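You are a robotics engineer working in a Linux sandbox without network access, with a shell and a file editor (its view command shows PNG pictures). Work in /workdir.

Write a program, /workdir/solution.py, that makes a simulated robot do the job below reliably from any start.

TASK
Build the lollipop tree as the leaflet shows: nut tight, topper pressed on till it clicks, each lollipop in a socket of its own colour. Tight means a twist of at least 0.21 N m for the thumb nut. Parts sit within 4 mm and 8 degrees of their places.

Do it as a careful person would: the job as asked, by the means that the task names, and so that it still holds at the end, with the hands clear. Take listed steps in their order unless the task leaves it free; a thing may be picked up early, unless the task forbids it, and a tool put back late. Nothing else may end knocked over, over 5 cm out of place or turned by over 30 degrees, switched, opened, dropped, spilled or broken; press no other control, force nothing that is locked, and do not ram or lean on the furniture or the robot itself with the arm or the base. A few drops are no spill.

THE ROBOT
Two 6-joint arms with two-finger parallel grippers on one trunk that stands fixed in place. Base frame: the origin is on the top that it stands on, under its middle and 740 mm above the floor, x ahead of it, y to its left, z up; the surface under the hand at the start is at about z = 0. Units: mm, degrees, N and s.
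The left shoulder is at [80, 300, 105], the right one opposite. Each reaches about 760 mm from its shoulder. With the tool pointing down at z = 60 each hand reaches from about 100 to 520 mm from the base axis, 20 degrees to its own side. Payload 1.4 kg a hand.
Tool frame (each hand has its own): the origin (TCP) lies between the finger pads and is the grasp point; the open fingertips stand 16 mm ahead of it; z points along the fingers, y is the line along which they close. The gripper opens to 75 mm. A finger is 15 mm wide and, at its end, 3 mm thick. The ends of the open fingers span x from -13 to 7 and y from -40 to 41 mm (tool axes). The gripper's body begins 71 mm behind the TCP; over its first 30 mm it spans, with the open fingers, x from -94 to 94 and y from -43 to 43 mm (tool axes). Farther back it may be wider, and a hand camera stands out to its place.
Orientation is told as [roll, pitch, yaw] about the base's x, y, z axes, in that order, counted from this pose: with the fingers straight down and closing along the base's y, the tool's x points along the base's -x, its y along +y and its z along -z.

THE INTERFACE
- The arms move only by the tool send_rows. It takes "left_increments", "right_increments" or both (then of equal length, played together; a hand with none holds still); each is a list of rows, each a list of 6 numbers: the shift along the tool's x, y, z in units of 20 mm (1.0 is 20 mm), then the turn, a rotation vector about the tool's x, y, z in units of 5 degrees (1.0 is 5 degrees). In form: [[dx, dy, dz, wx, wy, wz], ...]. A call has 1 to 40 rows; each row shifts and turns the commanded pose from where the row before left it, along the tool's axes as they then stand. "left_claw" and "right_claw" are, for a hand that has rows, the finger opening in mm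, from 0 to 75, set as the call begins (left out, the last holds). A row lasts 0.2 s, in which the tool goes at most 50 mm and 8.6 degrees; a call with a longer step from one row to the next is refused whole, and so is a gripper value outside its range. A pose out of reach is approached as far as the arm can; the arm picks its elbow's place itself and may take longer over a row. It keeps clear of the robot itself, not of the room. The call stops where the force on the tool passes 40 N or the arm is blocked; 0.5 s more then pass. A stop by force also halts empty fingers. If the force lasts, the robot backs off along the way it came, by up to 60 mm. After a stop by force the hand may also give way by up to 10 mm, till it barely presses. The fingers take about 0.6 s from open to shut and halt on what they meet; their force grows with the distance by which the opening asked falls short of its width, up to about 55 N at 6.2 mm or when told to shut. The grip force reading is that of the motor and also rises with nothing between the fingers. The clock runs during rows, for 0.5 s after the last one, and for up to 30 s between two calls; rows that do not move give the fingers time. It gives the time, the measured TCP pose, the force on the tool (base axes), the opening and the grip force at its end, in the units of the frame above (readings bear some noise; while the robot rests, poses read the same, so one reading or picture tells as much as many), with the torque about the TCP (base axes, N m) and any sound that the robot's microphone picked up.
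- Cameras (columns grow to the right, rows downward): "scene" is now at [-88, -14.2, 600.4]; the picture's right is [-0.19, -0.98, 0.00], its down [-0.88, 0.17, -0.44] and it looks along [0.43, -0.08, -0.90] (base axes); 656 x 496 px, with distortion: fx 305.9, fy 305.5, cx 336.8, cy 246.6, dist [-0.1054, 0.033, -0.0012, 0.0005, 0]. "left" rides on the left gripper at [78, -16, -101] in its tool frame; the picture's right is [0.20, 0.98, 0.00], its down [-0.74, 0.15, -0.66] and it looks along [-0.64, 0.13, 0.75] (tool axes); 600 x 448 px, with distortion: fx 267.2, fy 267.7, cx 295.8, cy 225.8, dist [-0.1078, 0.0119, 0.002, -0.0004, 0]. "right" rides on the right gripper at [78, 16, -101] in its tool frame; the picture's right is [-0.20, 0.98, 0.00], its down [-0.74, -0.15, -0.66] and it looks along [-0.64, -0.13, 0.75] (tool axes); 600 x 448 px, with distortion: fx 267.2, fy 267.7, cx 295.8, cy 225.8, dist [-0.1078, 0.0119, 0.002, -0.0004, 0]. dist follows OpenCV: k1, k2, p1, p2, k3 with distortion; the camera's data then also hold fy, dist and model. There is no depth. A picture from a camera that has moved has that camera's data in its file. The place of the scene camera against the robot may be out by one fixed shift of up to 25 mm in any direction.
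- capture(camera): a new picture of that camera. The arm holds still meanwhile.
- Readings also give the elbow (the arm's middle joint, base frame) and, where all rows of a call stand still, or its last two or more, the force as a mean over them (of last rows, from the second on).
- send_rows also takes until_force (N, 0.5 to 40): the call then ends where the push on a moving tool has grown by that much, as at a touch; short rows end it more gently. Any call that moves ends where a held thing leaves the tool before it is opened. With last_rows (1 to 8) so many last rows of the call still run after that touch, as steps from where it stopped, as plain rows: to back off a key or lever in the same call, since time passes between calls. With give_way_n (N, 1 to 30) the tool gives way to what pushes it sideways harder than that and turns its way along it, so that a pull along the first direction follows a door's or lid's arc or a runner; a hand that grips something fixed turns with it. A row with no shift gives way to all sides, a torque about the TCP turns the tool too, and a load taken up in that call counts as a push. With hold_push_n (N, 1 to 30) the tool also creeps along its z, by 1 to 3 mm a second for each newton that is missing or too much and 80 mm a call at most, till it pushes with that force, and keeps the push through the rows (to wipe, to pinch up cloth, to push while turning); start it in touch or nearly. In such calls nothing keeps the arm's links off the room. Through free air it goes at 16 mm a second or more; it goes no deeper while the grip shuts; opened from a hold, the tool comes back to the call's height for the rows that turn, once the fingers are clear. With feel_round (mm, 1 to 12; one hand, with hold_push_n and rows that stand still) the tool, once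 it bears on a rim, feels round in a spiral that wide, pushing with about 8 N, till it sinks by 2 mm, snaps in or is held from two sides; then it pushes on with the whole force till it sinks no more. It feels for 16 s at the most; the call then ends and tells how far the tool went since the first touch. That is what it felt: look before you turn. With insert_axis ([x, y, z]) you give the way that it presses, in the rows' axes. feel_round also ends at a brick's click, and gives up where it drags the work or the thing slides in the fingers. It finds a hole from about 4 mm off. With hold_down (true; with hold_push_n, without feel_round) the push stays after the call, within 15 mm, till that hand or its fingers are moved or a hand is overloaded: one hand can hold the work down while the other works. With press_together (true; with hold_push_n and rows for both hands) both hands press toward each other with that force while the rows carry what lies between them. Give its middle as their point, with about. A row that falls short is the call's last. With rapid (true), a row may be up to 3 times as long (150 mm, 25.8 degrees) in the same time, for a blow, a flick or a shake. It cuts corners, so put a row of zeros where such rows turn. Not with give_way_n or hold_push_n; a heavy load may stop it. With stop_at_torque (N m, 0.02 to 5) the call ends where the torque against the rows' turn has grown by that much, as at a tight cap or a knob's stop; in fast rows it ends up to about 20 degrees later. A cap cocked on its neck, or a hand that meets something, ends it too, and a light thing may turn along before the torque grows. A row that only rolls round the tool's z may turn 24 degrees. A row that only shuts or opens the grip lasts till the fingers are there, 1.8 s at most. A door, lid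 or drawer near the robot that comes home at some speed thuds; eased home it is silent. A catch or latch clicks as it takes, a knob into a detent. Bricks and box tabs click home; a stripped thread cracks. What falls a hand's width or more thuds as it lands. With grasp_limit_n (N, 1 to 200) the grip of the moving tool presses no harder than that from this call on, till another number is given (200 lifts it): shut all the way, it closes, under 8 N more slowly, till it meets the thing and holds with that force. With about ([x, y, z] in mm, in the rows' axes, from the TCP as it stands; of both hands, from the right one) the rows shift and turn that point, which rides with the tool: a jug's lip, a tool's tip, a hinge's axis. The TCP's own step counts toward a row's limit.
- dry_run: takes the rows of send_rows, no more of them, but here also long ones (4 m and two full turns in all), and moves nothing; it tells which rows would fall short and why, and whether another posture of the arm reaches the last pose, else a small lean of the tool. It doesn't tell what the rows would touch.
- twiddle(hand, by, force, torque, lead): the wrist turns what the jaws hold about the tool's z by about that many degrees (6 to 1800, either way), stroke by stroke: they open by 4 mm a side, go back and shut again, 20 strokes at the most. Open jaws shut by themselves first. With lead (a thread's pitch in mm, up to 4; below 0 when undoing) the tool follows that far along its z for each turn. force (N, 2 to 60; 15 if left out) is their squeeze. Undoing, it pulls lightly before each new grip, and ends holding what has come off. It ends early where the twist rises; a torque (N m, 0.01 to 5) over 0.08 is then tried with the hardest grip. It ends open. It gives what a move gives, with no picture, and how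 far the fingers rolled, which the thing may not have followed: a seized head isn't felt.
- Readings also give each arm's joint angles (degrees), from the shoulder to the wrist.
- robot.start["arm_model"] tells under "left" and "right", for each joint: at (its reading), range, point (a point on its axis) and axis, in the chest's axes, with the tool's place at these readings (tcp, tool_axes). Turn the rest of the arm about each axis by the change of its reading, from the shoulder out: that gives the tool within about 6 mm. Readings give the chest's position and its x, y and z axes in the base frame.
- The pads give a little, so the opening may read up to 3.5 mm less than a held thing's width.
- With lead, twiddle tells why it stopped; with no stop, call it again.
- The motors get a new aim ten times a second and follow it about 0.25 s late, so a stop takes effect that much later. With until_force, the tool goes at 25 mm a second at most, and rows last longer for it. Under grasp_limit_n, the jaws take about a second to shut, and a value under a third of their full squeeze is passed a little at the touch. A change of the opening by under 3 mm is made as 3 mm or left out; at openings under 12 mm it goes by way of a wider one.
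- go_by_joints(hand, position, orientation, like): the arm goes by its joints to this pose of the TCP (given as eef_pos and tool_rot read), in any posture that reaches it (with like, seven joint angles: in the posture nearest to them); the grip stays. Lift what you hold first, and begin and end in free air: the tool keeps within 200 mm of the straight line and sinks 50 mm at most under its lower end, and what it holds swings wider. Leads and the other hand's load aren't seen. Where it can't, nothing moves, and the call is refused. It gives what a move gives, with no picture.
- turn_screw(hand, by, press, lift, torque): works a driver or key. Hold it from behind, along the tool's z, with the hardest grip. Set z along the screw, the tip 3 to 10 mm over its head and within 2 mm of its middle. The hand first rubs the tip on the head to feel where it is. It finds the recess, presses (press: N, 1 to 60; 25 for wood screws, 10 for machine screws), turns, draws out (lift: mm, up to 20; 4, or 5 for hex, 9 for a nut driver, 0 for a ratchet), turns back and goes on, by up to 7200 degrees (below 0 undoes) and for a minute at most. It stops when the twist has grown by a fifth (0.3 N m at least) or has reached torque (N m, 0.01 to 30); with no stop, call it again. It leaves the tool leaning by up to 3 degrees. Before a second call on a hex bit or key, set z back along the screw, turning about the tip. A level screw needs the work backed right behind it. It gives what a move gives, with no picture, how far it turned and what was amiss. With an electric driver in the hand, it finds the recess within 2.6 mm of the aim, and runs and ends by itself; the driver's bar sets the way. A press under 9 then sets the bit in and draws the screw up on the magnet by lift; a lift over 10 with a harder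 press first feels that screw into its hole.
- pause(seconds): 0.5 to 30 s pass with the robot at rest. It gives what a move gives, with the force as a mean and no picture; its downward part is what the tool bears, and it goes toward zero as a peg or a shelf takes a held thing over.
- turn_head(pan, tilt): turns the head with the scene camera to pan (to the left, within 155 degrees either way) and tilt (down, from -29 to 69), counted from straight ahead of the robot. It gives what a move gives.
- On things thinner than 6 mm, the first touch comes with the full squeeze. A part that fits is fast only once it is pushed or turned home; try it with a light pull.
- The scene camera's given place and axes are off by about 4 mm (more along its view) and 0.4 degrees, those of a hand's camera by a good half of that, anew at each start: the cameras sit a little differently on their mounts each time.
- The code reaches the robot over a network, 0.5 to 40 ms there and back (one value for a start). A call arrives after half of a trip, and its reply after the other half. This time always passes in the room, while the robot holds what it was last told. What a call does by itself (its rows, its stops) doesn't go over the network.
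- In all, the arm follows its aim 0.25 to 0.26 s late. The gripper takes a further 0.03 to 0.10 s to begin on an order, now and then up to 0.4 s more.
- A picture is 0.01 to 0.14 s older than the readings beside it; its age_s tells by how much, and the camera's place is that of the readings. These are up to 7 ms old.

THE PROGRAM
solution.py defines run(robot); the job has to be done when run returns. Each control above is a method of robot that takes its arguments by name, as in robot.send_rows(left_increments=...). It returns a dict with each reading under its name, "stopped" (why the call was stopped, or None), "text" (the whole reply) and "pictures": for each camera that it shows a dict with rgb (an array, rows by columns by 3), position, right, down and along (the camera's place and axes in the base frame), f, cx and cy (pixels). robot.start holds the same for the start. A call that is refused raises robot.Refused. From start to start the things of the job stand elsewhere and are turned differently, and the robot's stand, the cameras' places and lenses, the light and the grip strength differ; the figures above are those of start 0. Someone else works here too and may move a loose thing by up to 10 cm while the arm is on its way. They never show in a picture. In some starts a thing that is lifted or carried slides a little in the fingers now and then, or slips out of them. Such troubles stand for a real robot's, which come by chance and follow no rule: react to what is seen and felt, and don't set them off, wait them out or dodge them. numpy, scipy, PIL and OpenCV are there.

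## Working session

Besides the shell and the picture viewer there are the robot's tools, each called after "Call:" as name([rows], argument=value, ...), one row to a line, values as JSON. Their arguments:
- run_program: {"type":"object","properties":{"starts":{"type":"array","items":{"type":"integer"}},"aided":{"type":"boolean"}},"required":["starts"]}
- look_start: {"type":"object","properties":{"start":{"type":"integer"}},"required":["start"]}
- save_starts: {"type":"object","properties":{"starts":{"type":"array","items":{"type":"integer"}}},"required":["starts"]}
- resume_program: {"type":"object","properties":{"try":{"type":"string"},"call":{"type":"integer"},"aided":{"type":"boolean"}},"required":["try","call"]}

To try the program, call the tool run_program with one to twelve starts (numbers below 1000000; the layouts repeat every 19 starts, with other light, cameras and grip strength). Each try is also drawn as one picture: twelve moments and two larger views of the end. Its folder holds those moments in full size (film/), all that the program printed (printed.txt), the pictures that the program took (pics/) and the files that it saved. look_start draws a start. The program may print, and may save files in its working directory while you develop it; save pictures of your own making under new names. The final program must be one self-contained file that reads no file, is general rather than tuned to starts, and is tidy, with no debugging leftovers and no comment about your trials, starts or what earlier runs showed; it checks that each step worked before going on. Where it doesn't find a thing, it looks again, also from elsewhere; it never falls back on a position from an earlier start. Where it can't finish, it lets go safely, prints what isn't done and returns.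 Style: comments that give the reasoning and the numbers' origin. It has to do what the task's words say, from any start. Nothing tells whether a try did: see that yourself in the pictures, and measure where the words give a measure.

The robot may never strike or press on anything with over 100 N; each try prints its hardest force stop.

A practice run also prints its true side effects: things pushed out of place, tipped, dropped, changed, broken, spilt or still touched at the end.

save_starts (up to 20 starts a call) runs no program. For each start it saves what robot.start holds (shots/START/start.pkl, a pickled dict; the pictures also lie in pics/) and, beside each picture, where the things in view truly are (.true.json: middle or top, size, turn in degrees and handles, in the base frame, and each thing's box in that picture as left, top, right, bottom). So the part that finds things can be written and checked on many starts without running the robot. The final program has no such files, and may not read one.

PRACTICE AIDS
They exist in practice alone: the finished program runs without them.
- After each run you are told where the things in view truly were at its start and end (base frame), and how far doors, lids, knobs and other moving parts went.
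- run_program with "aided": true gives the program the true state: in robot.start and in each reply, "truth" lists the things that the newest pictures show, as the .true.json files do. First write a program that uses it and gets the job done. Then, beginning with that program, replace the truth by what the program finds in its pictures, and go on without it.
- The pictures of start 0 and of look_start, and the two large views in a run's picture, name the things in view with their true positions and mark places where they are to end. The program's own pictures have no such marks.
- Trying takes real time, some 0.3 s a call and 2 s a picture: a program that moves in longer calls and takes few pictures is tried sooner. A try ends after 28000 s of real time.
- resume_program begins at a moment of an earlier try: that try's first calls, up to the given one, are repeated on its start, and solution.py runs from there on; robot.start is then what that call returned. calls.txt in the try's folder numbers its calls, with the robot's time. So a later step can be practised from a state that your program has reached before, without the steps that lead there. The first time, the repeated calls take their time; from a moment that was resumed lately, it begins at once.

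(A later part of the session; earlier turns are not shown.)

```bash
cd /workdir; cat src/70_workplace.py src/75_planning.py
```

```text
# ----------------------------------------------------------------------------------------------
# The workplace
# ----------------------------------------------------------------------------------------------

TABLE_HALF = np.array([417, 620])
PARKED = np.array([0, -25, 75, 65, 0, 0.0])  # folded back, with the hand half a metre up


def kit():
    """The loose parts that the leaflet lists."""
    colours = ("red", "yellow") * 4 + ("green", "purple", "orange") * 2
    return [tier("large tier"), tier("small tier"), sleeve("short sleeve"), sleeve("long sleeve"), nut(), topper(),
            *map(lollipop, colours)]


def slab(height):
    return Thing("slab", [block(np.eye(4), (4000, 4000, 2 * height))], np.eye(4))


class Workplace:
    """What is known of the table and of all that is on it."""

    def __init__(self, robot):
        self.arms = [Arm(robot, name) for name in ("left", "right")]
        self.head, self.rng = Head(robot), np.random.default_rng(0)
        self.room, self.things = [], []  # what can't move; what lies loose
        self.tree = []  # the base and the parts that are on it

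    def known(self, without=()):
        return [thing for thing in self.room + self.things + self.tree if thing not in without]

    def space(self, arm, more=()):
        """An arm's room as things stand, with its load and the other arm."""
        others = [other.as_thing() for other in self.arms if other is not arm]
        return Space(arm, self.known() + list(more) + others, load=arm.load)

    def travel(self, arm, q):
        """Takes an arm to a posture, over the height of any lying thing that may have been moved."""
        if not np.isfinite(q).all():
            raise Trouble("a place is out of the arm's reach")
        arm.way_back = None
        ends = arm.balls(np.array([arm.q, q]), Space(arm, [], load=arm.load).hand)
        lowest = (ends[0][..., 2] - ends[1]).min()
        self.space(arm, [slab(min(35, lowest - 2))] if lowest > 5 else []).go(q)

    def park(self, but=None):
        for arm in self.arms:
            if arm is not but and np.abs(arm.q - PARKED).max() > 5:
                self.travel(arm, PARKED)

    def on_table(self, points, margin=0):
        """Whether points lie on the table, and not under or behind the leaflet."""
        inside = (np.abs(carry(inverse(self.table), points)[..., :2]) < TABLE_HALF - margin).all(-1)
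        for thing in self.things:
            if thing.kind == "leaflet":
                local = carry(inverse(thing.pose), points)
                inside &= (local[..., 0] < -8 - margin) | (np.abs(local[..., 1]) > thing.solids[0].half[1] + margin)
        return inside

    def find_furniture(self, views, margin):
        """The table with the walls at its far and left edges, the base and the leaflet."""
        self.things, self.tree = [], [find_large(base(), views, [], norm(GRID - 300 * X) < 400)]
        if not self.tree[0]:
            raise Trouble("the base isn't in sight")
        # The base stands near the table's middle; that tells this table from its neighbour.
        _, self.table = best_place(from_above(views, ["wood"], 0)[0], TABLE_HALF, yaws=range(-4, 5), rim=40,
                                   allowed=norm(GRID - self.tree[0].place) < 50)
        walls = [block(shift((TABLE_HALF[0] + 500 - margin, 0, 0)), (1000, 4000, 4000)),
                 block(shift((0, TABLE_HALF[1] + 500 - margin, 0)), (4000, 1000, 4000)),
                 block(shift((0, -TABLE_HALF[1] - 650 + margin, 0)), (4000, 1000, 700))]  # the next table's things
        self.room = trunk([arm.foot for arm in self.arms], 12) + [Thing("wall", [wall], self.table) for wall in walls]
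        found = find_large(leaflet(), views, self.room, self.on_table(GRID) & (GRID[..., 0] > self.tree[0].place[0] + 80))
        if not found:
            raise Trouble("the leaflet isn't in sight")
        self.things.append(found)

    def missing(self):
        """The parts of the kit whose place isn't known."""
        parts = kit()
        for thing in self.things + self.tree + [arm.load for arm in self.arms if arm.load]:
            parts = [part for part in parts if part is not next((p for p in parts if p.name == thing.name), None)]
        return parts

    def find_parts(self, views, allowed=True):
        """Adds those of the missing things that these views show."""
        allowed = allowed & self.on_table(GRID)
        racks = [thing for thing in map(rack, (192, 144)) if all(thing.name != other.name for other in self.things)]
        for thing in [part for part in self.missing() if "tier" in part.kind] + racks:
            found = find_large(thing, views, self.known(), allowed)
            self.things += [found] if found else []
        small = [part for part in self.missing() if "tier" not in part.kind]
        for _, thing in find_small(small, views, self.known(), allowed) if small else []:
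            if any(part.name == thing.name for part in self.missing()):
                self.things.append(thing)

    def overview(self, arm, most, more):
        """Hand camera views of an arm's side of the table, from postures that differ in every joint."""
        views, cells = [snap(arm)], GRID[::10, ::10] + 10 * Z
        cells = cells[self.on_table(cells) & (cells[..., 0] > 0)]
        q = self.rng.uniform([-110, -30, 40, 30, -45, -110], [110, 60, 130, 82, 45, 110], (12000, 6))
        cameras = arm.tool(q) @ views[0].mount
        good = np.flatnonzero((spare(q) > 5) & (cameras[:, 2, 2] < -0.65) & (cameras[:, 2, 3] < 400))
        good = good[self.space(arm, more).gap(q[good]) > 15][:700]
        q, cameras = q[good], cameras[good]
        local = carry(inverse(cameras), cells)
        # A cell counts where it is in the picture, near enough and seen from more than 36 degrees up.
        shown = (sample(views[0].free, views[0].lens.pixels(local), False) * np.clip((650 - norm(local)) / 250, 0, 1)
                 * (norm(local) < 1.7 * cameras[:, 2, 3:]))
        own_side, count, chosen = 1 / (1 + np.exp(-arm.side * cells[:, 1] / 80)), np.zeros(len(cells)), []
        while len(chosen) < min(most, len(q)):
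            gain = shown @ (own_side * (0.6**count + 0.02)) + 1e-6
            if chosen:
                gain *= np.minimum(1, norm((q[:, None] - q[chosen]) / [75, 45, 45, 38, 45, 105]).min(1))
            chosen.append(gain.argmax())
            count += shown[chosen[-1]]
        while chosen:
            k = chosen.pop(np.argmin(norm(q[chosen] - arm.q)))
            try:
                self.space(arm, more).go(q[k])
                views.append(snap(arm))
            except Trouble:
                continue
        self.space(arm, more).go(PARKED)
        return views

    def viewpoints(self, arm, point, distances, elevations, more=()):
        """Postures from which an arm's camera looks at a point, with the camera's place at each."""
        n, view = 20000, arm.last_view
        up = np.radians(self.rng.uniform(*elevations, n))[:, None]
        ahead = heading(self.rng.uniform(0, 360, n)) * np.cos(up) - Z * np.sin(up)
        eyes = point - ahead * self.rng.uniform(*distances, (n, 1))
        cameras = frame(eyes, ahead + self.rng.normal(size=(n, 3)) * 0.3, self.rng.normal(size=(n, 3)))
        q = arm.joints(cameras @ inverse(view.mount))
        free = cv2.erode(unhidden(view.lens, view.mount, arm.opening, 3), np.ones((41, 41)), borderValue=0)
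        good = (spare(q) > 4) & (sample(free, view.lens.pixels(carry(inverse(cameras), [point])[:, 0]), False) > 0)
        q, eyes = q[good][:500], eyes[good][:500]
        clear = self.space(arm, [slab(35), *more]).gap(q) > 14
        return q[clear], eyes[clear]

    def look_at(self, point, n, distances=(150, 220), elevations=(35, 85), arms=None):
        """Up to n close views of a point from each arm that can get them, from different sides."""
        views = []
        for arm in arms or self.arms:
            self.park(but=arm)
            q, eyes = self.viewpoints(arm, point, distances, elevations)
            for _ in range(min(n, len(q))):
                apart = np.min([angle(eyes - point, view.eye - point) for view in views] + [np.full(len(q), 50)], 0)
                try:
                    self.travel(arm, q[(apart - norm((q - arm.q) * LEVERS) / 60).argmax()])
                    views.append(snap(arm))
                except Trouble:
                    continue
        return views

    def survey(self):
        """Looks over the table, calibrates the arms and cameras by what they see, and finds all things."""
        self.head.mount = np.zeros(6)
        for arm in self.arms:  # straight up and back from where they wait, which is clear of everything
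            arm.forget()
            arm.sweep([arm.q - [0, 25, 0, 0, 0, 0], np.r_[arm.q[0], PARKED[1:]]])
        views = [self.head.look(pan) for pan in (40, -40, 0)]
        # The head's camera may be out by 25 mm. Till the things are known, the arms keep above a
        # lollipop that stands in its rack, and wide of the post and the leaflet.
        self.find_furniture(views, 25)
        unknown = [slab(100), Thing("post", [rod(0 * Z, 160 * Z, 50)], self.tree[0].pose),
                   Thing("leaflet", [block(turn(1, 22) @ shift((80, 0, 160)), (210, 490, 330))], self.things[0].pose)]
        for arm in self.arms:
            views += self.overview(arm, 12, unknown)
        self.calibration = Calibration(self.arms, self.head, views)
        self.calibration.by_spots()
        for reaches in ((8, 5, 3, 2), (3, 1.5)):
            self.find_furniture(views, 5)
            self.find_parts(views)
            miss = self.calibration.by_things([t for t in self.tree + self.things if t.kind not in ("leaflet", "rack")], reaches)
        if miss > 1:
            raise Trouble("the cameras' pictures don't agree with one another")

    def gone(self, thing, views):
        """Whether these views have a clear sight of a thing's place, and it isn't there."""
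        views = [view for view in nearest_views(views, middle_of(thing), 4) if view.scale(thing.place) > 0.45]
        fit = refit(thing, views, self.known([thing]), (4, 2))
        return fit.count.sum() >= 25 and max(belief(thing, fit), fit.quality * ("tier" not in thing.kind)) < 0.2

    def update(self, views):
        """Takes things that have gone off the map, and enters those that the views show."""
        self.things = [thing for thing in self.things if thing.kind == "leaflet" or not self.gone(thing, views)]
        self.find_parts(views, np.any([view.sees(GRID) for view in views], 0))

    def search(self, near=None):
        """Looks for the missing things: round a point, and if that doesn't do, over the whole table."""
        if near is not None:
            views = []
            for arm in sorted(self.arms, key=lambda arm: norm(arm.foot - near)):
                views += self.look_at(near, 3, (240, 330), (50, 85), [arm]) if len(views) < 3 else []
            if views:
                self.update(views)
        if self.missing():
            self.park()
            views = [self.head.look(pan) for pan in (40, -40, 0)]
            for arm in self.arms:
                views += self.overview(arm, 7, [slab(100)])
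            self.update(views)


# ----------------------------------------------------------------------------------------------
# Choosing how to hold a thing
# ----------------------------------------------------------------------------------------------

TURNS = turn(2, np.arange(0, 360, 10.0))
FLIP = turn(0, 180)
LEAST_GAP = 1.5  # the hand's balls are that much too large in places
HOVER = 62  # from this height a thing is looked at, and to this it is lifted: it clears a rack's hole


def hold(thing, slant):
    """A thing's pose in the tool frame, with its axis slanting by this angle from the fingers to the camera."""
    if thing.kind in STALKED:  # a lollipop's head lies 13 mm over the table, and the tips stay 3.5 mm over it
        return shift((-2.5, 0, 6 if thing.kind == "lollipop" else 3)) @ turn(1, slant)
    # The tips reach 13 mm down a sleeve, and to 2.5 mm over the table or the tier's disc.
    floor = max(HEIGHTS[thing.kind] - 13, 6 if "tier" in thing.kind else 2.5)
    tilt = np.radians(180 - slant)
    return shift((-1, 0, 10)) @ turn(1, slant) @ shift(-(floor + 5.5 * np.cos(tilt) + 4 * abs(np.sin(tilt))) * Z)


def holds(thing):
    """The holds in which a thing can be fitted, and what each costs (as mm of gap).

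    A stick has to point to the camera's side, to be seen, and the nearer it lies to the fingers'
    line, the less of its tip's place is lost when the ball turns in the pads.
    """
    if thing.kind in STALKED:
        slants = np.array([48, 53, 58, 64, 71])
        return np.array([hold(thing, slant) for slant in slants]), np.abs(slants - 54) / 6
    tilts = np.array([-30, -20, -12, 12, 20, 26, 32])
    return np.array([hold(thing, 180 - tilt) for tilt in tilts]), np.abs(tilts) / 12


def upright(thing):
    """The thing's pose with no turn about its own axis where that doesn't matter."""
    return frame(thing.place, thing.axis, [0.01, 0, -1]) if thing.kind in STALKED else thing.pose


def way_out(thing):
    """The direction in which a thing is lifted: along its stick if it stands in a rack."""
    return -thing.axis if thing.kind == "lollipop" and thing.axis[2] < -0.85 else Z


def approaches(grasps, out):
    """For any array of grasp poses, the poses by which the hand comes to each and leaves it."""
    return shift(np.array([0, 18, 40, HOVER])[:, None] * out) @ grasps[..., None, :, :]


def rest_of(thing):
    """What the fingers have to miss on the thing that they take: a stick, or the sockets."""
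    return [Thing("rest", thing.solids[2:], thing.pose)] if thing.solids[2:] else []


def fitting_grasps(thing, poses):
    """For any array of a thing's poses, the tool's in each hold and at each turn about its axis."""
    return poses[..., None, None, :, :] @ TURNS @ inverse(holds(thing)[0])[:, None]


def other_grasps(thing):
    """More ways to take a lollipop or the topper, good only for laying it down elsewhere."""
    if thing.kind not in STALKED:
        return np.zeros((0, 4, 4))
    reversed_holds = np.array([hold(thing, slant) for slant in (-50, -60, -70)])
    grasps = [upright(thing) @ TURNS @ inverse(reversed_holds)[:, None]]
    if way_out(thing) is Z:  # the ball is the same from all sides
        from_above = np.array([hold(thing, 180 - tilt) for tilt in (-30, -15, 0, 15, 25)])
        grasps.append(shift(thing.place) @ turn(2, bearing(thing.axis)) @ TURNS @ inverse(from_above)[:, None])
    return np.concatenate(grasps).reshape(-1, 4, 4)


def askew(thing, grasps):
    """What grasps cost whose pads don't bear squarely on the band round a lying ball."""
    if thing.kind not in STALKED or way_out(thing) is not Z:
        return 0
    return 20 * np.abs(grasps[..., 2, 1]) + 6 * np.abs(grasps[..., :3, 1] @ thing.axis)


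class Goal:
    """Where a thing belongs: its pose on a part of the tree, and from what height over that it begins.

    A part on the post may be let go a little early, to slide the rest, where the post's top would
    meet the hand. mark is the solid on the same part by which a stalk's end is lined up.
    """

    def __init__(self, thing, parent, pose, start, slides=(0,), mark=None):
        self.thing, self.parent, self.pose, self.start, self.slides, self.mark = thing, parent, pose, start, slides, mark

    @property
    def seat(self):
        return self.parent.pose @ self.pose

    @property
    def out(self):
        return self.seat[:3, 2] * (-1 if self.thing.kind in STALKED else 1)

    def at(self, height):
        return shift(np.asarray(height, float)[..., None] * self.out) @ self.seat

    def height_of(self, thing):
        return (thing.place - self.seat[:3, 3]) @ self.out

    def rate(self, space, held, turns=TURNS):
        """For each hold and each turn about the thing's axis, a score (-99 if it won't do) and the slide."""
        scores, slides = np.full((len(held), len(turns)), -99.0), np.zeros((len(held), len(turns)))
        for slide in self.slides:
            heights = np.linspace(slide, self.start, 2 + int((self.start - slide) / 22))
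            gaps = space.way_gap(self.at(heights) @ (turns @ inverse(held)[:, None])[:, :, None], scores < 0)
            score = np.where(gaps > LEAST_GAP, np.minimum(gaps, 12) + (40 - slide) / 5, -99)
            slides[score > scores], scores = slide, np.maximum(score, scores)
        return scores, slides
```

```bash
cd /workdir; cat src/80_handling.py src/90_job.py
```

```text
# ----------------------------------------------------------------------------------------------
# Taking things and putting them down
# ----------------------------------------------------------------------------------------------

class Handling(Workplace):
    """The workplace, with the means to move what lies loose on it."""

    PLAY = 12  # the fingers open at least this much wider than the thing

    def __init__(self, robot):
        super().__init__(robot)
        self.failed = []  # grasps that came to nothing
        self.searched = None  # the place round which things were last looked for

    def grasp_scores(self, arm, thing, grasps, wanted=True, room=None):
        """A score for each grasp: by how clear the hand is, and how unlike it is to those that failed."""
        things = (room or self.room) + [t for t in self.things + self.tree if t is not thing] + rest_of(thing)
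        gaps = Space(arm, things, width_of(thing) + self.PLAY).way_gap(approaches(grasps, way_out(thing)), wanted)
        scores = np.where(gaps > LEAST_GAP, 2 * np.minimum(gaps, 6), -99) - askew(thing, grasps)
        for failed in self.failed:
            alike = np.exp(2 * (np.sum(grasps[..., :3, :3] * failed[:3, :3], (-1, -2)) - 3))  # 1/e at 40 degrees
            scores -= 12 * alike * (norm(grasps[..., :3, 3] - failed[:3, 3]) < 25)
        return scores

    def fitting_scores(self, goal, more=()):
        """For each arm, how well the goal is reached in each hold and turn of the grasp."""
        held, costs = holds(goal.thing)
        rated = []
        for arm in self.arms:
            scores = goal.rate(Space(arm, self.known() + list(more), width_of(goal.thing) + 10), held)[0]
            if "tier" in goal.thing.kind:  # its hole fits the post in two ways; the others fit in any
                scores = np.maximum(scores, np.roll(scores, len(TURNS) // 2, 1))
            else:
                scores = scores.max(1, keepdims=True) + np.zeros(len(TURNS))
            rated.append(scores - costs[:, None])
        return rated

    def best_grasp(self, things, rated):
        """Arm, thing and pose of the best grasp from which one of the things can be fitted; or None."""
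        best, plan = -40, None
        for thing, (arm, fitting) in product(things, zip(self.arms, rated)):
            grasps = fitting_grasps(thing, upright(thing))
            scores = self.grasp_scores(arm, thing, grasps, fitting > -40) + fitting
            if scores.max() > best:
                best, plan = scores.max(), (arm, thing, grasps[np.unravel_index(scores.argmax(), scores.shape)])
        return plan

    def free_spots(self, thing, rated, n=1500):
        """Poses in which a thing could lie clear of all others, and what each is worth as its next place."""
        places = self.rng.uniform([70, -520, 0], [520, 520, 0], (n, 3))
        poses = shift(places) @ turn(2, self.rng.uniform(0, 360, n)) @ laid_flat(thing.at(turn(1, 90 * (thing.kind in STALKED))))
        balls = load_balls(thing.at(np.eye(4)))
        middles = carry(poses, balls[:, :3])
        room = Obstacles(self.known([thing])).gap(middles, balls[:, 3])
        poses = poses[(room > 18) & self.on_table(middles, 50).all(1)][:250]
        # A place where no arm can take it for fitting is worth the more, the nearer it is to both.
        worth = -20 - np.max([norm(poses[:, :3, 3] - arm.foot) for arm in self.arms], 0) / 10
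        turns = slice(18, 19) if thing.kind in STALKED else slice(0, None, 3)  # a lying stick is taken from above
        for arm, fitting in zip(self.arms, rated or []):
            space = Space(arm, self.known([thing]), width_of(thing) + 2 * self.PLAY)
            gaps = space.way_gap(approaches(fitting_grasps(thing, poses)[:, :, turns], Z), fitting[:, turns] > -40)
            # Two holds that will do leave some room for it to roll.
            scores = np.sort(np.where(gaps > 4, 2 * np.minimum(gaps, 6) + fitting[:, turns], -99).reshape(len(poses), -1))
            worth = np.maximum(worth, (2 * scores[:, -1] + np.maximum(scores[:, -2], 0)) / 3)
        cramped = np.max([np.maximum(0, 200 - norm(poses[:, :3, 3] - t.place)) for t in self.room if t.kind == "trunk"], 0)
        return poses, worth - cramped / 12 - norm(poses[:, :3, 3] - thing.place) / 100

    def laying_plan(self, arm, thing, held, spots):
        """For each way that a thing is held (tool poses in its frame) and each spot, the tool's pose and a score."""
        if thing.kind in STALKED:  # it may lie on any side, so the fingers may point down
            rolls = turn(2, np.arange(0, 360, 2.0))
            held = rolls[(spots[0] @ rolls[:, None] @ held)[..., 2, 2].argmin(0)] @ held
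        poses = spots @ held[:, None]
        gaps = Space(arm, self.known([thing]), width_of(thing) + self.PLAY).way_gap(approaches(poses, Z))
        return poses, np.where(gaps > 0, 2 * np.minimum(gaps, 6), -999)

    def best_shift(self, thing, rated, room=None):
        """Score, arm and grasp for laying a thing where it is better taken, with the spots and their worth."""
        spots, worth = self.free_spots(thing, rated)
        grasps = np.concatenate([fitting_grasps(thing, upright(thing)).reshape(-1, 4, 4), other_grasps(thing)])
        best, plan = -300, None
        for arm in self.arms if len(spots) else []:
            scores = self.grasp_scores(arm, thing, grasps, room=room)
            good = np.argsort(-scores - self.rng.uniform(0, 3, len(scores)))[:24]
            good = good[scores[good] > -40]
            near = np.argsort(-np.where(norm(spots[:, :3, 3] - arm.foot) < 480, worth, -999))[:50]
            if len(good):
                laying = self.laying_plan(arm, thing, inverse(upright(thing)) @ grasps[good], spots[near])[1]
                total = scores[good] + (laying + worth[near]).max(1)
                if total.max() > best:
                    best, plan = total.max(), (arm, thing, grasps[good[total.argmax()]], spots, worth)
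        return best, plan

    def reach(self, arm, pose):
        """Takes a hand to the pose from which it goes straight into a tight place, and comes back to."""
        self.park(but=arm)
        self.travel(arm, arm.joints(pose))
        arm.way_back = pose, width_of(arm.load) + 10 if arm.load else arm.opening

    def pick(self, arm, thing, grasp):
        """Takes a thing and lifts it; tells whether it did. If things aren't as known, it looks for them instead."""
        out, before, others = way_out(thing), thing.at(upright(thing)), self.known([thing])

        def room(play, grasp):
            return Space(arm, others + rest_of(thing), width_of(thing) + play).way_gap(approaches(grasp[None], out))[0]

        play = max((26, 20, self.PLAY), key=lambda play: min(play / 2, room(play, grasp) + 4))
        if abs(arm.opening - width_of(thing) - play) > 1:
            arm.claw(width_of(thing) + play)
        self.reach(arm, shift(HOVER * out) @ grasp)
        view = snap(arm)
        fit = refit(thing, [view], others, (6, 3, 1.2))
        log("seen", thing.name, belief(thing, fit), fit.pose[:3, 3] - thing.place)
        # A neighbour that has gone from its place may now lie under the fingers.
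        fresh = self.searched is not None and norm(self.searched - thing.place) < 5
        neighbours = [t for t in self.things if t is not thing and t.kind != "leaflet" and norm(t.place - thing.place) < 220]
        lost = [t for t in neighbours if not fresh and self.gone(t, [view])] + [thing] * int(belief(thing, fit) < 0.4)
        self.searched = thing.place if lost else None
        if lost:
            log("lost", [t.name for t in lost])
            self.things = [t for t in self.things if t not in lost]
            self.failed += [grasp] * (thing in lost)
            self.search(lost[-1].place * [1, 1, 0])
            return False
        thing.pose = fit.pose
        if len(thing.solids) > 1:
            grasp = upright(thing) @ inverse(before.pose) @ grasp
        else:  # it looks the same however it is turned
            grasp = shift(thing.place - before.place) @ grasp
        if norm(middle_of(thing) - middle_of(before)) > 3 and room(play, grasp) < 0:
            return False
        self.failed.append(grasp)
        arm.way_back = shift(HOVER * out) @ grasp, arm.opening
        if arm.line(shift(7 * out) @ grasp):
            raise Trouble("the hand met something")
        arm.settle(grasp, carry(inverse(grasp), [middle_of(thing)])[0])
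        arm.claw(0)
        log("shut", arm.opening, arm.reply[arm.name + "_grip_force"], step_of(inverse(grasp) @ arm.pose), arm.force)
        self.things.remove(thing)
        if not -4.5 < arm.opening - width_of(thing) < 3:
            arm.back_out()
            self.search(thing.place * [1, 1, 0])
            return False
        arm.load = thing.at(inverse(arm.pose) @ thing.pose)
        arm.load.pose = shift(-middle_of(arm.load) * Y) @ arm.load.pose  # the fingers have drawn it to their middle
        self.failed.pop()
        arm.back_out()
        self.measure_load(arm, [snap(arm)])
        return True

    def measure_load(self, arm, views):
        """Finds how the held thing sits in the fingers; tells how sure that is."""
        held, others = arm.held, self.things + self.tree
        if held.kind in STALKED:
            pose, sure = fit_stalk(held, views, others + [arm.as_seen()])
        else:
            fit = Fit(held, views, (2, 1, 2, 2, 4, 3), (4, 2, 1), others, arm.pose)
            pose, sure = fit.pose, belief(held, fit)
        log("held", sure, (inverse(arm.pose) @ pose - arm.load.pose)[:3, 3], step_of(inverse(arm.pose) @ pose @ inverse(arm.load.pose))[3:], arm.opening)
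        if sure > 0.3:
            arm.load.pose = inverse(arm.pose) @ pose
        return sure

    def let_go(self, arm, pose):
        """Opens the fingers by 5 mm a side; gives the thing, in this pose."""
        thing, arm.load = arm.load.at(pose), None
        arm.claw(width_of(thing) + 10)
        return thing

    def lay_down(self, arm, spots, worth):
        thing = arm.held
        poses, scores = (a[0] for a in self.laying_plan(arm, thing, inverse(arm.load.pose)[None], spots)) if len(spots) else ([], [])
        if not len(spots) or scores.max() < 0:
            raise Trouble(f"there is no room to lay the {thing.name} down")
        pose = poses[(scores + worth).argmax()]
        self.reach(arm, shift(HOVER * Z) @ pose)
        arm.line(shift(7 * Z) @ pose, 8)
        arm.settle(shift(0.5 * Z) @ pose, middle_of(arm.load), 1.0)
        self.things.append(self.let_go(arm, laid_flat(arm.held)))
        arm.back_out()
        log("laid", self.things[-1].place)

    def shift_aside(self, things, rated):
        """Lays one of the things where it can be taken for fitting, or else clears a neighbour out of the way."""
        neighbours = [t for t in self.things if t not in things and t.kind not in ("rack", "leaflet")
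                      and any(norm(t.place - thing.place) < 130 for thing in things)]
        tight = trunk([arm.foot for arm in self.arms], 2) + [t for t in self.room if t.kind != "trunk"]
        for choice, wanted, room in ((things, rated, None), (things, rated, tight), (neighbours, None, None)):
            _, plan = max([self.best_shift(thing, wanted, room) for thing in choice] + [(-999, None)], key=lambda plan: plan[0])
            if plan:
                usual, self.room = self.room, room or self.room
                try:
                    taken = self.pick(*plan[:3])
                finally:
                    self.room = usual
                if taken:
                    self.lay_down(plan[0], *plan[3:])
                return
        raise Trouble(f"no hand can take the {things[0].name}")

    def fetch(self, goal):
        """Gets the goal's part into a hand, held so that it can be fitted; gives that arm."""
        rated = self.fitting_scores(goal)
        if max(scores.max() for scores in rated) < -40:
            raise Trouble(f"no hand can reach the place of the {goal.thing.name}")
        for _ in range(8):
            things = [thing for thing in self.things if thing.name == goal.thing.name]
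            plan = self.best_grasp(things, rated)
            if not things:
                self.search()
                if not any(thing.name == goal.thing.name for thing in self.things):
                    break
            elif not plan:
                self.shift_aside(things, rated)
            elif self.pick(*plan):
                return plan[0]
        raise Trouble(f"the {goal.thing.name} couldn't be found or taken")


# ----------------------------------------------------------------------------------------------
# The job
# ----------------------------------------------------------------------------------------------

class Job(Builder):
    """The steps in the leaflet's order, each checked, and tried again where it failed."""

    TRIES = 5

    def __init__(self, robot):
        super().__init__(robot)
        self.undone = ["the sleeves and tiers", "the nut", "the topper", "the lower lollipops", "the upper lollipops"]

    def free_hands(self):
        """Backs both hands out and lays down what they hold."""
        for arm in self.arms:
            arm.back_out()
        for arm in self.arms:
            if arm.load:
                self.lay_down(arm, *self.free_spots(arm.held, None))

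    def recover(self):
        """Gets back to empty hands, and to knowing where the tree and the loose parts are."""
        near = min((arm.pose[:3, 3] for arm in self.arms), key=lambda place: place[2]) * [1, 1, 0]
        self.free_hands()
        self.measure_tree()
        if self.missing():
            self.search(near)

    def attempt(self, step, *arguments):
        failed = False
        for _ in range(self.TRIES):
            try:
                if failed:
                    self.recover()
                return step(*arguments)
            except Trouble as trouble:
                print(f"Trying again: {trouble}.")
                log("TROUBLE", trouble, [f.name for f in _tb.extract_tb(trouble.__traceback__)][1:])
                failed, last = True, trouble
        raise last

    def confirm(self, goal, views):
        """Whether a part sits in its seat; where these views don't show that, it looks from elsewhere."""
        return views and self.sits(goal, views) or self.sits(goal, self.look_at(goal.seat[:3, 3], 2, (170, 240), (20, 60)))

    def fit(self, goal):
        """Gets a part into its seat, and sees that it is there."""
        views = (self.plant if goal.thing.kind in STALKED else self.slip_on)(goal)
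        # The short sleeve is red on red and can't be seen; the height of the tier on it tells.
        if goal.thing.kind != "short sleeve" and self.confirm(goal, views) is False:
            self.tree.pop()
            raise Trouble(f"the {goal.thing.name} isn't in its seat")
        ck(self, goal.thing.kind.replace(" ", ""))

    def stack(self):
        """The sleeves and the tiers."""
        self.attempt(self.measure_post)
        z = HEIGHTS["base"]
        for thing in sleeve("short sleeve"), tier("large tier"), sleeve("long sleeve"), tier("small tier"):
            self.attempt(self.fit, Goal(thing, self.tree[0], shift(z * Z), STUD_TOP + 5 - z, (0, 12, 25, 40)))
            z += HEIGHTS[thing.kind]

    def fasten(self):
        """The nut."""
        self.attempt(self.fit, Goal(nut(), self.tree[0], shift(THREAD_TOP * Z), STUD_TOP + 4 - THREAD_TOP, (0, 12)))
        self.attempt(self.screw, Goal(nut(), self.tree[0], shift(STACK_TOP * Z), STUD_TOP + 8 - STACK_TOP))
        self.attempt(self.measure_tree)
        ck(self, "tight")

    def crown(self):
        """The topper. Its place is given on the upper tier, which the cameras can see, and lined up by the nut."""
        upper, thing = self.tiers[1], topper()
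        hub = HEIGHTS[upper.kind]
        pose = shift(Z * (hub + STUD_TOP - STACK_TOP - TOPPER_DEPTH + length_of(thing))) @ FLIP
        mark = rod(Z * hub, Z * (hub + HEIGHTS["nut"]), width_of(nut()) / 2, "brass")
        self.attempt(self.fit, Goal(thing, upper, pose, TOPPER_DEPTH + 4, mark=mark))
        self.attempt(self.press_topper)
        self.attempt(self.measure_tree)
        ck(self, "pressed")

    def empty_sockets(self, goals):
        """Those of the goals whose seats are empty when the tree is looked at from round about."""
        self.measure_tree()
        views = self.look_at(self.tiers[1].place, 3, (200, 260), (30, 65))
        empty = [goal for goal in goals if self.sits(goal, views) is False and self.confirm(goal, []) is False]
        self.tree = [thing for thing in self.tree if all(norm(thing.place - goal.seat[:3, 3]) > 10 for goal in empty)]
        return empty

    def fill(self, tier):
        """A tier's lollipops; gives the goals that are left. One that fails doesn't hold up the others."""
        goals = left = self.socket_goals(tier)
        for _ in range(2):
            for goal in left:
                try:
                    self.attempt(self.fit, goal)
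                except Trouble as trouble:
                    print(f"Leaving it for now: {trouble}.")
                    self.attempt(self.recover)
            left = self.attempt(self.empty_sockets, goals)
            if not left:
                break
        return left

    def build(self):
        for tries_left in (2, 1, 0):
            try:
                self.survey()
                break
            except Trouble:
                if not tries_left:
                    raise
        if self.missing():
            self.search()
        ck(self, "survey")
        for step in self.stack, self.fasten, self.crown:
            step()
            self.undone.pop(0)
        for thing in self.tiers:
            left = self.fill(thing)
            self.undone.pop(0)
            self.undone += [f"a {goal.thing.name} in the {thing.name}" for goal in left]

    def finish(self):
        """Lets go of everything and takes the hands clear, as far as that can be done."""
        for step in self.free_hands, self.park:
            try:
                step()
            except Trouble as trouble:
                print(f"While clearing the hands: {trouble}.")
        print("Not done: " + "; ".join(self.undone) if self.undone else "The tree is built.")


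def main(robot):
    job = Job(robot)
    try:
        job.build()
    except Trouble as trouble:
        print(f"Giving up: {trouble}.")
    finally:
        job.finish()
```

```bash
cd /workdir; cat src/85_building.py
```

```text
# ----------------------------------------------------------------------------------------------
# Looking at the tree
# ----------------------------------------------------------------------------------------------

class Watching(Handling):
    """The workplace, with the means to measure the tree and what is held over it."""

    @property
    def tiers(self):
        return [thing for thing in self.tree if "tier" in thing.kind]

    def hands(self):
        """The arms and their loads, as things that hide others."""
        return [arm.as_seen() for arm in self.arms] + [arm.held for arm in self.arms if arm.load]

    def move_tree(self, motion):
        for thing in self.tree:
            thing.pose = motion @ thing.pose

    def measure_post(self):
        """Finds the post's place and turn from straight above, where its chamfer shows grey on red."""
        thing = self.tree[0]
        views = self.look_at(thing.place + CHAMFER * Z, 2, (120, 160), (82, 90))
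        if not views:
            raise Trouble("no arm can look down the post")
        yaws, scores = np.arange(0, 180, 3.0), 0
        spots = [(a * x, b * y, CHAMFER + 1) for x, y in ((6.5, 0), (6.5, 3), (0, 7), (3, 7)) for a in (-1, 1) for b in (-1, 1)]
        for view in views:
            red = likeness(tint(view.colours(carry(shift(thing.place) @ turn(2, yaws), spots))), "red")
            scores = scores + red[:, 8:].sum(1) - red[:, :8].sum(1)
        rough = shift(thing.place) @ turn(2, yaws[ndimage.gaussian_filter1d(scores, 3, mode="wrap").argmax()])
        fits = [Fit(Thing("chamfer", thing.solids[3:], rough), [view], (2, 2, 0.1, 0.1, 0.1, 10), (2.5, 1.2, 0.8)) for view in views]
        steps = [step_of(inverse(rough) @ fit.pose) for fit in fits if fit.quality > 0.5]
        if not steps:
            raise Trouble("the post's turn can't be made out")
        self.move_tree(rough @ pose_of(np.median(steps, 0) * [1, 1, 0, 0, 0, 1]) @ inverse(thing.pose))
        log("post", thing.place, bearing(thing.pose[:3, 0]), np.array(steps)[:, 5])

    def measure_tree(self):
        """Finds anew how the tree stands: its base is loose, and the tiers have some play on the post."""
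        guide = (self.tiers or self.tree)[0]
        views = self.look_at(guide.place + 45 * Z, 2, (180, 250), (40, 70))
        fit = refit(guide, views, self.known([guide]))
        found = guide.at(fit.pose)
        if belief(guide, fit) < 0.4:
            self.park()
            views.append(self.head.look(bearing(guide.place)))
            found = find_large(guide, views, self.known(self.tree), norm((GRID - guide.place)[..., :2]) < 130)
        if not found:
            raise Trouble("the tree isn't in sight")
        log("tree", belief(guide, fit), step_of(inverse(guide.pose) @ found.pose))
        self.move_tree(laid_flat(found) @ inverse(laid_flat(guide)))
        for thing in self.tiers:
            fit = Fit(thing, views, (2, 2, 1, 0.5, 0.5, 3), (4, 2, 1.2), self.known([thing]))
            log("tier", belief(thing, fit), step_of(inverse(thing.pose) @ fit.pose))
            if belief(thing, fit) > 0.3:
                thing.pose = fit.pose
        if not self.tiers:
            self.measure_post()

    def watch(self, arm, goal):
        """Puts the free hand's camera where it sees the held stalk from the side; gives that arm, or None."""
        other, end = self.arms[arm is self.arms[0]], end_of(arm.held)
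        seated = arm.as_thing(arm.joints(goal.seat @ inverse(arm.load.pose)))
        q, eyes = self.viewpoints(other, end, (130, 280), (5, 70), [seated, arm.held])
        blocking = Obstacles(self.things + self.tree + [arm.as_seen()])
        shown = sum(~blocking.hide(eyes, end + goal.out * up) * worth for up, worth in ((-6, 0.4), (12, 0.4), (32, 0.2)))
        # The holding hand's own camera can't tell how the stalk swings about the line of the grip.
        scores = shown * np.abs(unit(eyes - end) @ arm.pose[:3, 1]) * np.sqrt(150 / norm(eyes - end))
        for k in np.argsort(-scores)[:3]:
            try:
                if scores[k] > 0.15:
                    self.travel(other, q[k])
                    log("watch", len(q), scores[k], eyes[k] - end)
                    return other
            except Trouble:
                continue
        log("watch", len(q), "none")
        return None

    def views_of(self, goal, arms):
        """New views by these arms (None: the head), each shifted till the goal's mark is where it shows it.

        What is measured in them is then free of the cameras' own errors, which reach a millimetre or two.
        """
        views = [snap(arm) if arm else self.head.look(bearing(goal.parent.place)) for arm in arms]
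        tier, mark, beliefs = goal.parent, Thing("mark", [goal.mark], goal.parent.pose), []
        others = [thing for thing in self.tree if thing is not tier] + self.hands()
        for view in views:
            whole = Fit(tier, [view], (2, 2, 1, 0.3, 0.3, 1), (4, 2), others)
            close = Fit(mark.at(whole.pose), [view], (1, 1, 1, 0.1, 0.1, 0.1), (2, 1), others + [tier])
            off, ray = middle_of(mark.at(close.pose)) - middle_of(mark), unit(middle_of(mark) - view.eye)
            beliefs.append(max(belief(tier, whole), belief(mark, close) - 0.3))
            log(" view", belief(tier, whole), close.quality, off - ray * (off @ ray))
            if beliefs[-1] > 0.25:
                view.pose = shift(ray * (off @ ray) - off) @ view.pose
        if max(beliefs) < 0.25:
            raise Trouble("the tree isn't where it was")
        return views

    def sits(self, goal, views):
        """Whether the views show a part in its seat; None if they don't show the seat."""
        thing = goal.thing.at(goal.seat)
        if thing.kind in STALKED:  # its ball can't stay there unless the stalk is home
            thing = Thing("ball", thing.solids[:1], thing.pose)
        others = [other for other in self.tree if other.name != goal.thing.name or norm(other.place - thing.place) > 10]
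        fit = Fit(thing, views, (3, 3, 3, 1, 1, 3), (5, 2.5, 1.2), others + self.hands())
        log("sits", goal.thing.name, fit.count.sum(), belief(thing, fit), step_of(inverse(goal.seat) @ fit.pose))
        if fit.count.sum() < 20:
            return None
        return belief(thing, fit) > 0.3 and abs(goal.height_of(thing.at(fit.pose))) < 4


# ----------------------------------------------------------------------------------------------
# Building the tree
# ----------------------------------------------------------------------------------------------

TIGHT = 0.36  # N m beyond the free nut's drag: well over the 0.21 asked, and half of what turns the base


class Builder(Watching):
    """The leaflet's steps."""

    def bring(self, arm, goal):
        """Holds the part over its place, turned about its axis as suits the hold; gives the slide."""
        turns = TURNS[::18] if "tier" in goal.thing.kind else TURNS
        space = Space(arm, self.known(), width_of(goal.thing) + 10)
        scores, slides = (a[0] for a in goal.rate(space, arm.load.pose[None], turns))
        if scores.max() < 0:
            raise Trouble(f"the {goal.thing.name} sits badly in the fingers")
        # Good turns to either side leave room to twist; chance makes a second try differ from the first.
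        best = (scores + 0.1 * ndimage.gaussian_filter1d(np.maximum(scores, 0), 2, mode="wrap")
                + self.rng.uniform(0, 0.5, len(turns))).argmax()
        goal.pose = goal.pose @ turns[best]
        log("bring", goal.thing.name, arm.name, scores[best], slides[best], angle(arm.load.axis, Z))
        self.reach(arm, goal.at(goal.start + 8) @ inverse(arm.load.pose))
        return slides[best]

    def line_up(self, arm, goal):
        """Puts the held part's end just over its place; tells whether the hold, as now known, allows that."""
        space = Space(arm, self.known(), width_of(goal.thing) + 6)
        if goal.rate(space, arm.load.pose[None], TURNS[:1])[0].max() < 0:
            return False
        arm.settle(goal.at(goal.start) @ inverse(arm.load.pose), end_of(arm.load), 0.4)
        arm.way_back = goal.at(goal.start + 8) @ inverse(arm.load.pose), width_of(goal.thing) + 10
        return True

    def lower(self, arm, goal, height, twist):
        """Lowers the held part to this height over its seat, and tells whether it got there.

        Where it catches, the arm's softness leaves it bearing with a few newtons. It is then twisted
        and circled: turning takes away the friction that keeps it from centring.
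        """
        phase = np.linspace(0, 360, 17)
        for radius in (0, 1.5, 4):
            aside = shift(radius * heading(phase) * np.minimum(1, np.minimum(phase, 360 - phase) / 60)[:, None])
            poses = goal.at(height) @ aside @ turn(2, twist * np.sin(np.radians(phase))) @ inverse(arm.load.pose)
            if arm.follow(poses) if radius else arm.line(poses[0], 5):
                return False
            log("lower", height, radius, step_of(inverse(goal.at(height)) @ arm.held.pose), arm.force)
            if goal.height_of(arm.held) < height + 3.5:
                return True
        return False

    def leave(self, arm, goal):
        """Lets the part go in its seat and lifts the hand off it."""
        arm.load = None
        self.tree.append(goal.thing.at(goal.seat))
        arm.back_out()

    def slip_on(self, goal):
        """Puts a sleeve, a tier or the nut onto the post."""
        arm = self.fetch(goal)
        twist = 6 if "tier" in goal.thing.kind else 20  # a tier has only the play of its hole on the post
        for _ in range(3):
            slide = self.bring(arm, goal)
            views = [snap(arm), self.head.look(bearing(goal.parent.place))]
            self.measure_load(arm, views[:1])
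            guide = (self.tiers or self.tree)[0]
            fit = refit(guide, views, self.known([guide]) + self.hands(), (4, 2))
            log("guide", fit.count.sum(), belief(guide, fit), (fit.pose - guide.pose)[:3, 3])
            if fit.count.sum() > 30 and (belief(guide, fit) < 0.2 or norm((fit.pose - guide.pose)[:2, 3]) > 5):
                raise Trouble("the tree isn't where it was")
            # It goes 7 mm past each edge that it can catch on: the stud's tip, then the post's chamfer.
            heights = sorted({max(slide, z - goal.seat[2, 3]) for z in (STUD_TOP - 7, CHAMFER - 7, 0)}, reverse=True)
            if self.line_up(arm, goal) and all(self.lower(arm, goal, height, twist) for height in heights):
                self.leave(arm, goal)
                return [snap(arm)]
            arm.back_out()
        raise Trouble(f"the {goal.thing.name} doesn't go onto the post")

    def plant(self, goal):
        """Puts a lollipop into its socket, or the topper onto the stud."""
        arm = self.fetch(goal)
        for _ in range(3):
            self.bring(arm, goal)
            watchers = arm, self.watch(arm, goal)

            def miss():
                """How far the stalk is off its place's middle, at the height of its end or of the mouth."""
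                if self.measure_load(arm, self.views_of(goal, watchers)) < 0.3:
                    return np.inf
                off = norm(carry(inverse(goal.seat), [end_of(arm.held)])[0, :2])
                log(" off", carry(inverse(goal.seat), [end_of(arm.held)])[0, :2], goal.height_of(arm.held))
                dump(self, "over", arm, goal, watchers)
                return off

            ready = miss() < 30 and self.line_up(arm, goal)
            for _ in range(2):
                if not ready or miss() < 0.8:
                    break
                ready = self.line_up(arm, goal)
            stages = [(goal.start - 12, 0), (-1, 0)] if goal.thing.kind == "lollipop" else [(0, 15)]
            # A stick beside its socket would be 8 mm off.
            if ready and all(self.lower(arm, goal, *stage) for stage in stages) and miss() < 4 and goal.height_of(arm.held) < 7:
                self.leave(arm, goal)
                return self.views_of(goal, watchers)
            arm.back_out()
        raise Trouble(f"the {goal.thing.name} doesn't go into its place")

    def screw_plan(self, goal):
        """The arm, the nut's pose in its hand, and the first and last turn of the longest clear stroke."""
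        plans, held = [], holds(goal.thing)[0]
        ways = goal.at([0, 8, goal.start]) @ (TURNS @ inverse(held)[:, None])[:, :, None]
        for arm in self.arms:
            gaps = Space(arm, self.known([self.tree[-1]]), width_of(goal.thing) + 10).way_gap(ways)
            q = arm.joints(ways[:, :, 0])
            for k, first in product(range(len(held)), range(len(TURNS))):
                n = 0
                while n < 17 and gaps[k, first - n] > 4 and np.abs(q[k, first - n] - q[k, first]).max() <= 15 * n:
                    n += 1
                plans.append((n, arm, held[k], 10.0 * first, 10.0 * (first - n + 1)))
        n, *plan = max(plans, key=lambda plan: plan[0])
        log("screw", n, plan[0].name, angle(plan[1][:3, 2], Z))
        if n < 4:
            raise Trouble("no hand has room to turn the nut")
        return plan

    def tighten(self, arm, grip, first, last, drag):
        """One stroke in small steps, with the twist read at rest after each; tells whether the nut is tight.

        The twist grows by 0.025 N m a degree once the nut bears. Where it stays high without growing,
        the base or the fingers are slipping, and more turning would gain nothing.
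        """
        a, twist, high = first, 0, 0
        while a > last and twist < TIGHT and high < 5:
            a = max(last, a - (12 if twist < 0.1 and a < first else 4))
            arm.follow([grip(a)] * 3)
            twist = arm.torque[2] - drag
            high = high + 1 if twist > 0.26 else 0
            log("  twist", a, twist, arm.opening)
        return twist >= TIGHT or high == 5

    def screw(self, goal):
        """Runs the nut down its thread, stroke by stroke, and tightens it."""
        thing = self.tree[-1]
        arm, held, first, last = self.screw_plan(goal)
        opening, drags = width_of(thing) + 10, [0.05]

        def grip(a):
            return goal.at(goal.height_of(thing)) @ turn(2, a) @ inverse(held)

        arm.claw(opening)
        self.reach(arm, goal.at(goal.start) @ turn(2, first) @ inverse(held))
        arm.line(grip(first))
        for _ in range(int(3 * 360 * (THREAD_TOP - goal.seat[2, 3]) / PITCH / (first - last))):  # thrice what it takes
            arm.settle(grip(first), held[:3, 3], 0.8)
            fit = Fit(thing, [snap(arm)], (1, 1, 2, 0.2, 0.2, 1), (3, 2, 1))
            if fit.quality > 0.4:
                thing.pose = goal.at(goal.height_of(thing.at(fit.pose)))
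            arm.claw(0)
            log("stroke", fit.quality, goal.height_of(thing), arm.opening, np.median(drags))
            if abs(arm.opening - width_of(thing)) > 4:
                raise Trouble("the fingers missed the nut")
            tight = False
            if goal.height_of(thing) > 2.5:
                arm.follow([grip(a) for a in np.linspace(first, last, int((first - last) / 7) + 2)] + [grip(last)] * 2)
                drags.append(arm.torque[2])
            else:
                tight = self.tighten(arm, grip, first, last, np.median(drags))
            arm.line(arm.pose)
            arm.claw(opening)
            here = first - (first + 20 - bearing((inverse(goal.seat) @ arm.pose @ held)[:3, 0])) % 360 + 20
            arm.follow([grip(a) for a in np.linspace(here, first, int(abs(first - here) / 7) + 2)])
            if tight:
                arm.back_out()
                thing.pose = goal.seat
                return
            thing.pose = goal.at(max(0, goal.height_of(thing) - PITCH * (first - last) / 360))
        raise Trouble("the nut doesn't come tight")

    def press_plan(self, thing):
        """The arm and the grasp on the topper's ball in which pressing it down bends the wrist least."""
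        held = np.array([hold(thing, slant) for slant in range(-30, 51, 5)])
        grasps, plans = (thing.pose @ TURNS @ inverse(held)[:, None]).reshape(-1, 4, 4), []
        for arm in self.arms:
            space = Space(arm, self.known([thing]), width_of(thing) + self.PLAY)
            gaps, q = space.way_gap(shift([-8 * Z, 0 * Z, 40 * Z]) @ grasps[:, None]), arm.joints(grasps)
            lead = arm.lead(q, -30 * Z, thing.place)
            costs = np.where((gaps > 4) & (spare(q + lead) > 0), norm(lead * LEVERS), np.inf)
            plans.append((costs.min(), arm, grasps[costs.argmin()]))
        cost, arm, grasp = min(plans, key=lambda plan: plan[0])
        if np.isinf(cost):
            raise Trouble("no hand can press on the topper")
        return arm, grasp

    def press_topper(self):
        """Takes the topper from above and presses it down, harder by steps, till it clicks."""
        thing = self.tree[-1]
        arm, grasp = self.press_plan(thing)
        middle = carry(inverse(grasp), [thing.place])[0]
        arm.claw(width_of(thing) + self.PLAY)
        self.reach(arm, shift(40 * Z) @ grasp)
        arm.line(grasp)
        arm.settle(grasp, middle)
        arm.claw(0)
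        if abs(arm.opening - width_of(thing)) > 4:
            raise Trouble("the fingers missed the topper")
        rest, height, fast = arm.aim, arm.pose[2, 3], False
        for force in range(9, 37, 3):  # push fits take up to 30 N, and the robot stops at 40
            stopped = arm.press(rest, -force * Z, middle)
            log("press", force, stopped, arm.force, arm.pose[2, 3] - height, arm.reply.get("heard"))
            if stopped:
                raise Trouble("the arm gave up pressing the topper")
            if fast:  # this step more has seated it fully
                break
            fast = "heard" in arm.reply["text"]
        if not fast:  # it may have clicked before; if so, a light pull won't lift it
            arm.press(rest, 3 * Z, middle)
            fast = arm.pose[2, 3] < height + 2
        arm.press(rest, 0 * Z, middle)
        arm.back_out()
        if not fast:
            raise Trouble("the topper didn't click")

    def socket_goals(self, tier):
        """The goals of a tier's lollipops, in an order in which none is walled in by the others."""
        goals, order = [], []
        for socket in tier.solids[2:]:
            thing = lollipop(socket.colour)
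            pose = socket.pose @ shift(Z * (SOCKET_LENGTH / 2 - SOCKET_DEPTH + length_of(thing))) @ FLIP
            goals.append(Goal(thing, tier, pose, SOCKET_DEPTH + 4, mark=socket))
        while goals:  # the one that is easiest to reach with all the others in place comes last
            ease = [np.maximum(self.fitting_scores(goal, [g.thing.at(g.seat) for g in goals if g is not goal]), 0).sum()
                    for goal in goals]
            order.insert(0, goals.pop(np.argmax(ease)))
        return order
```

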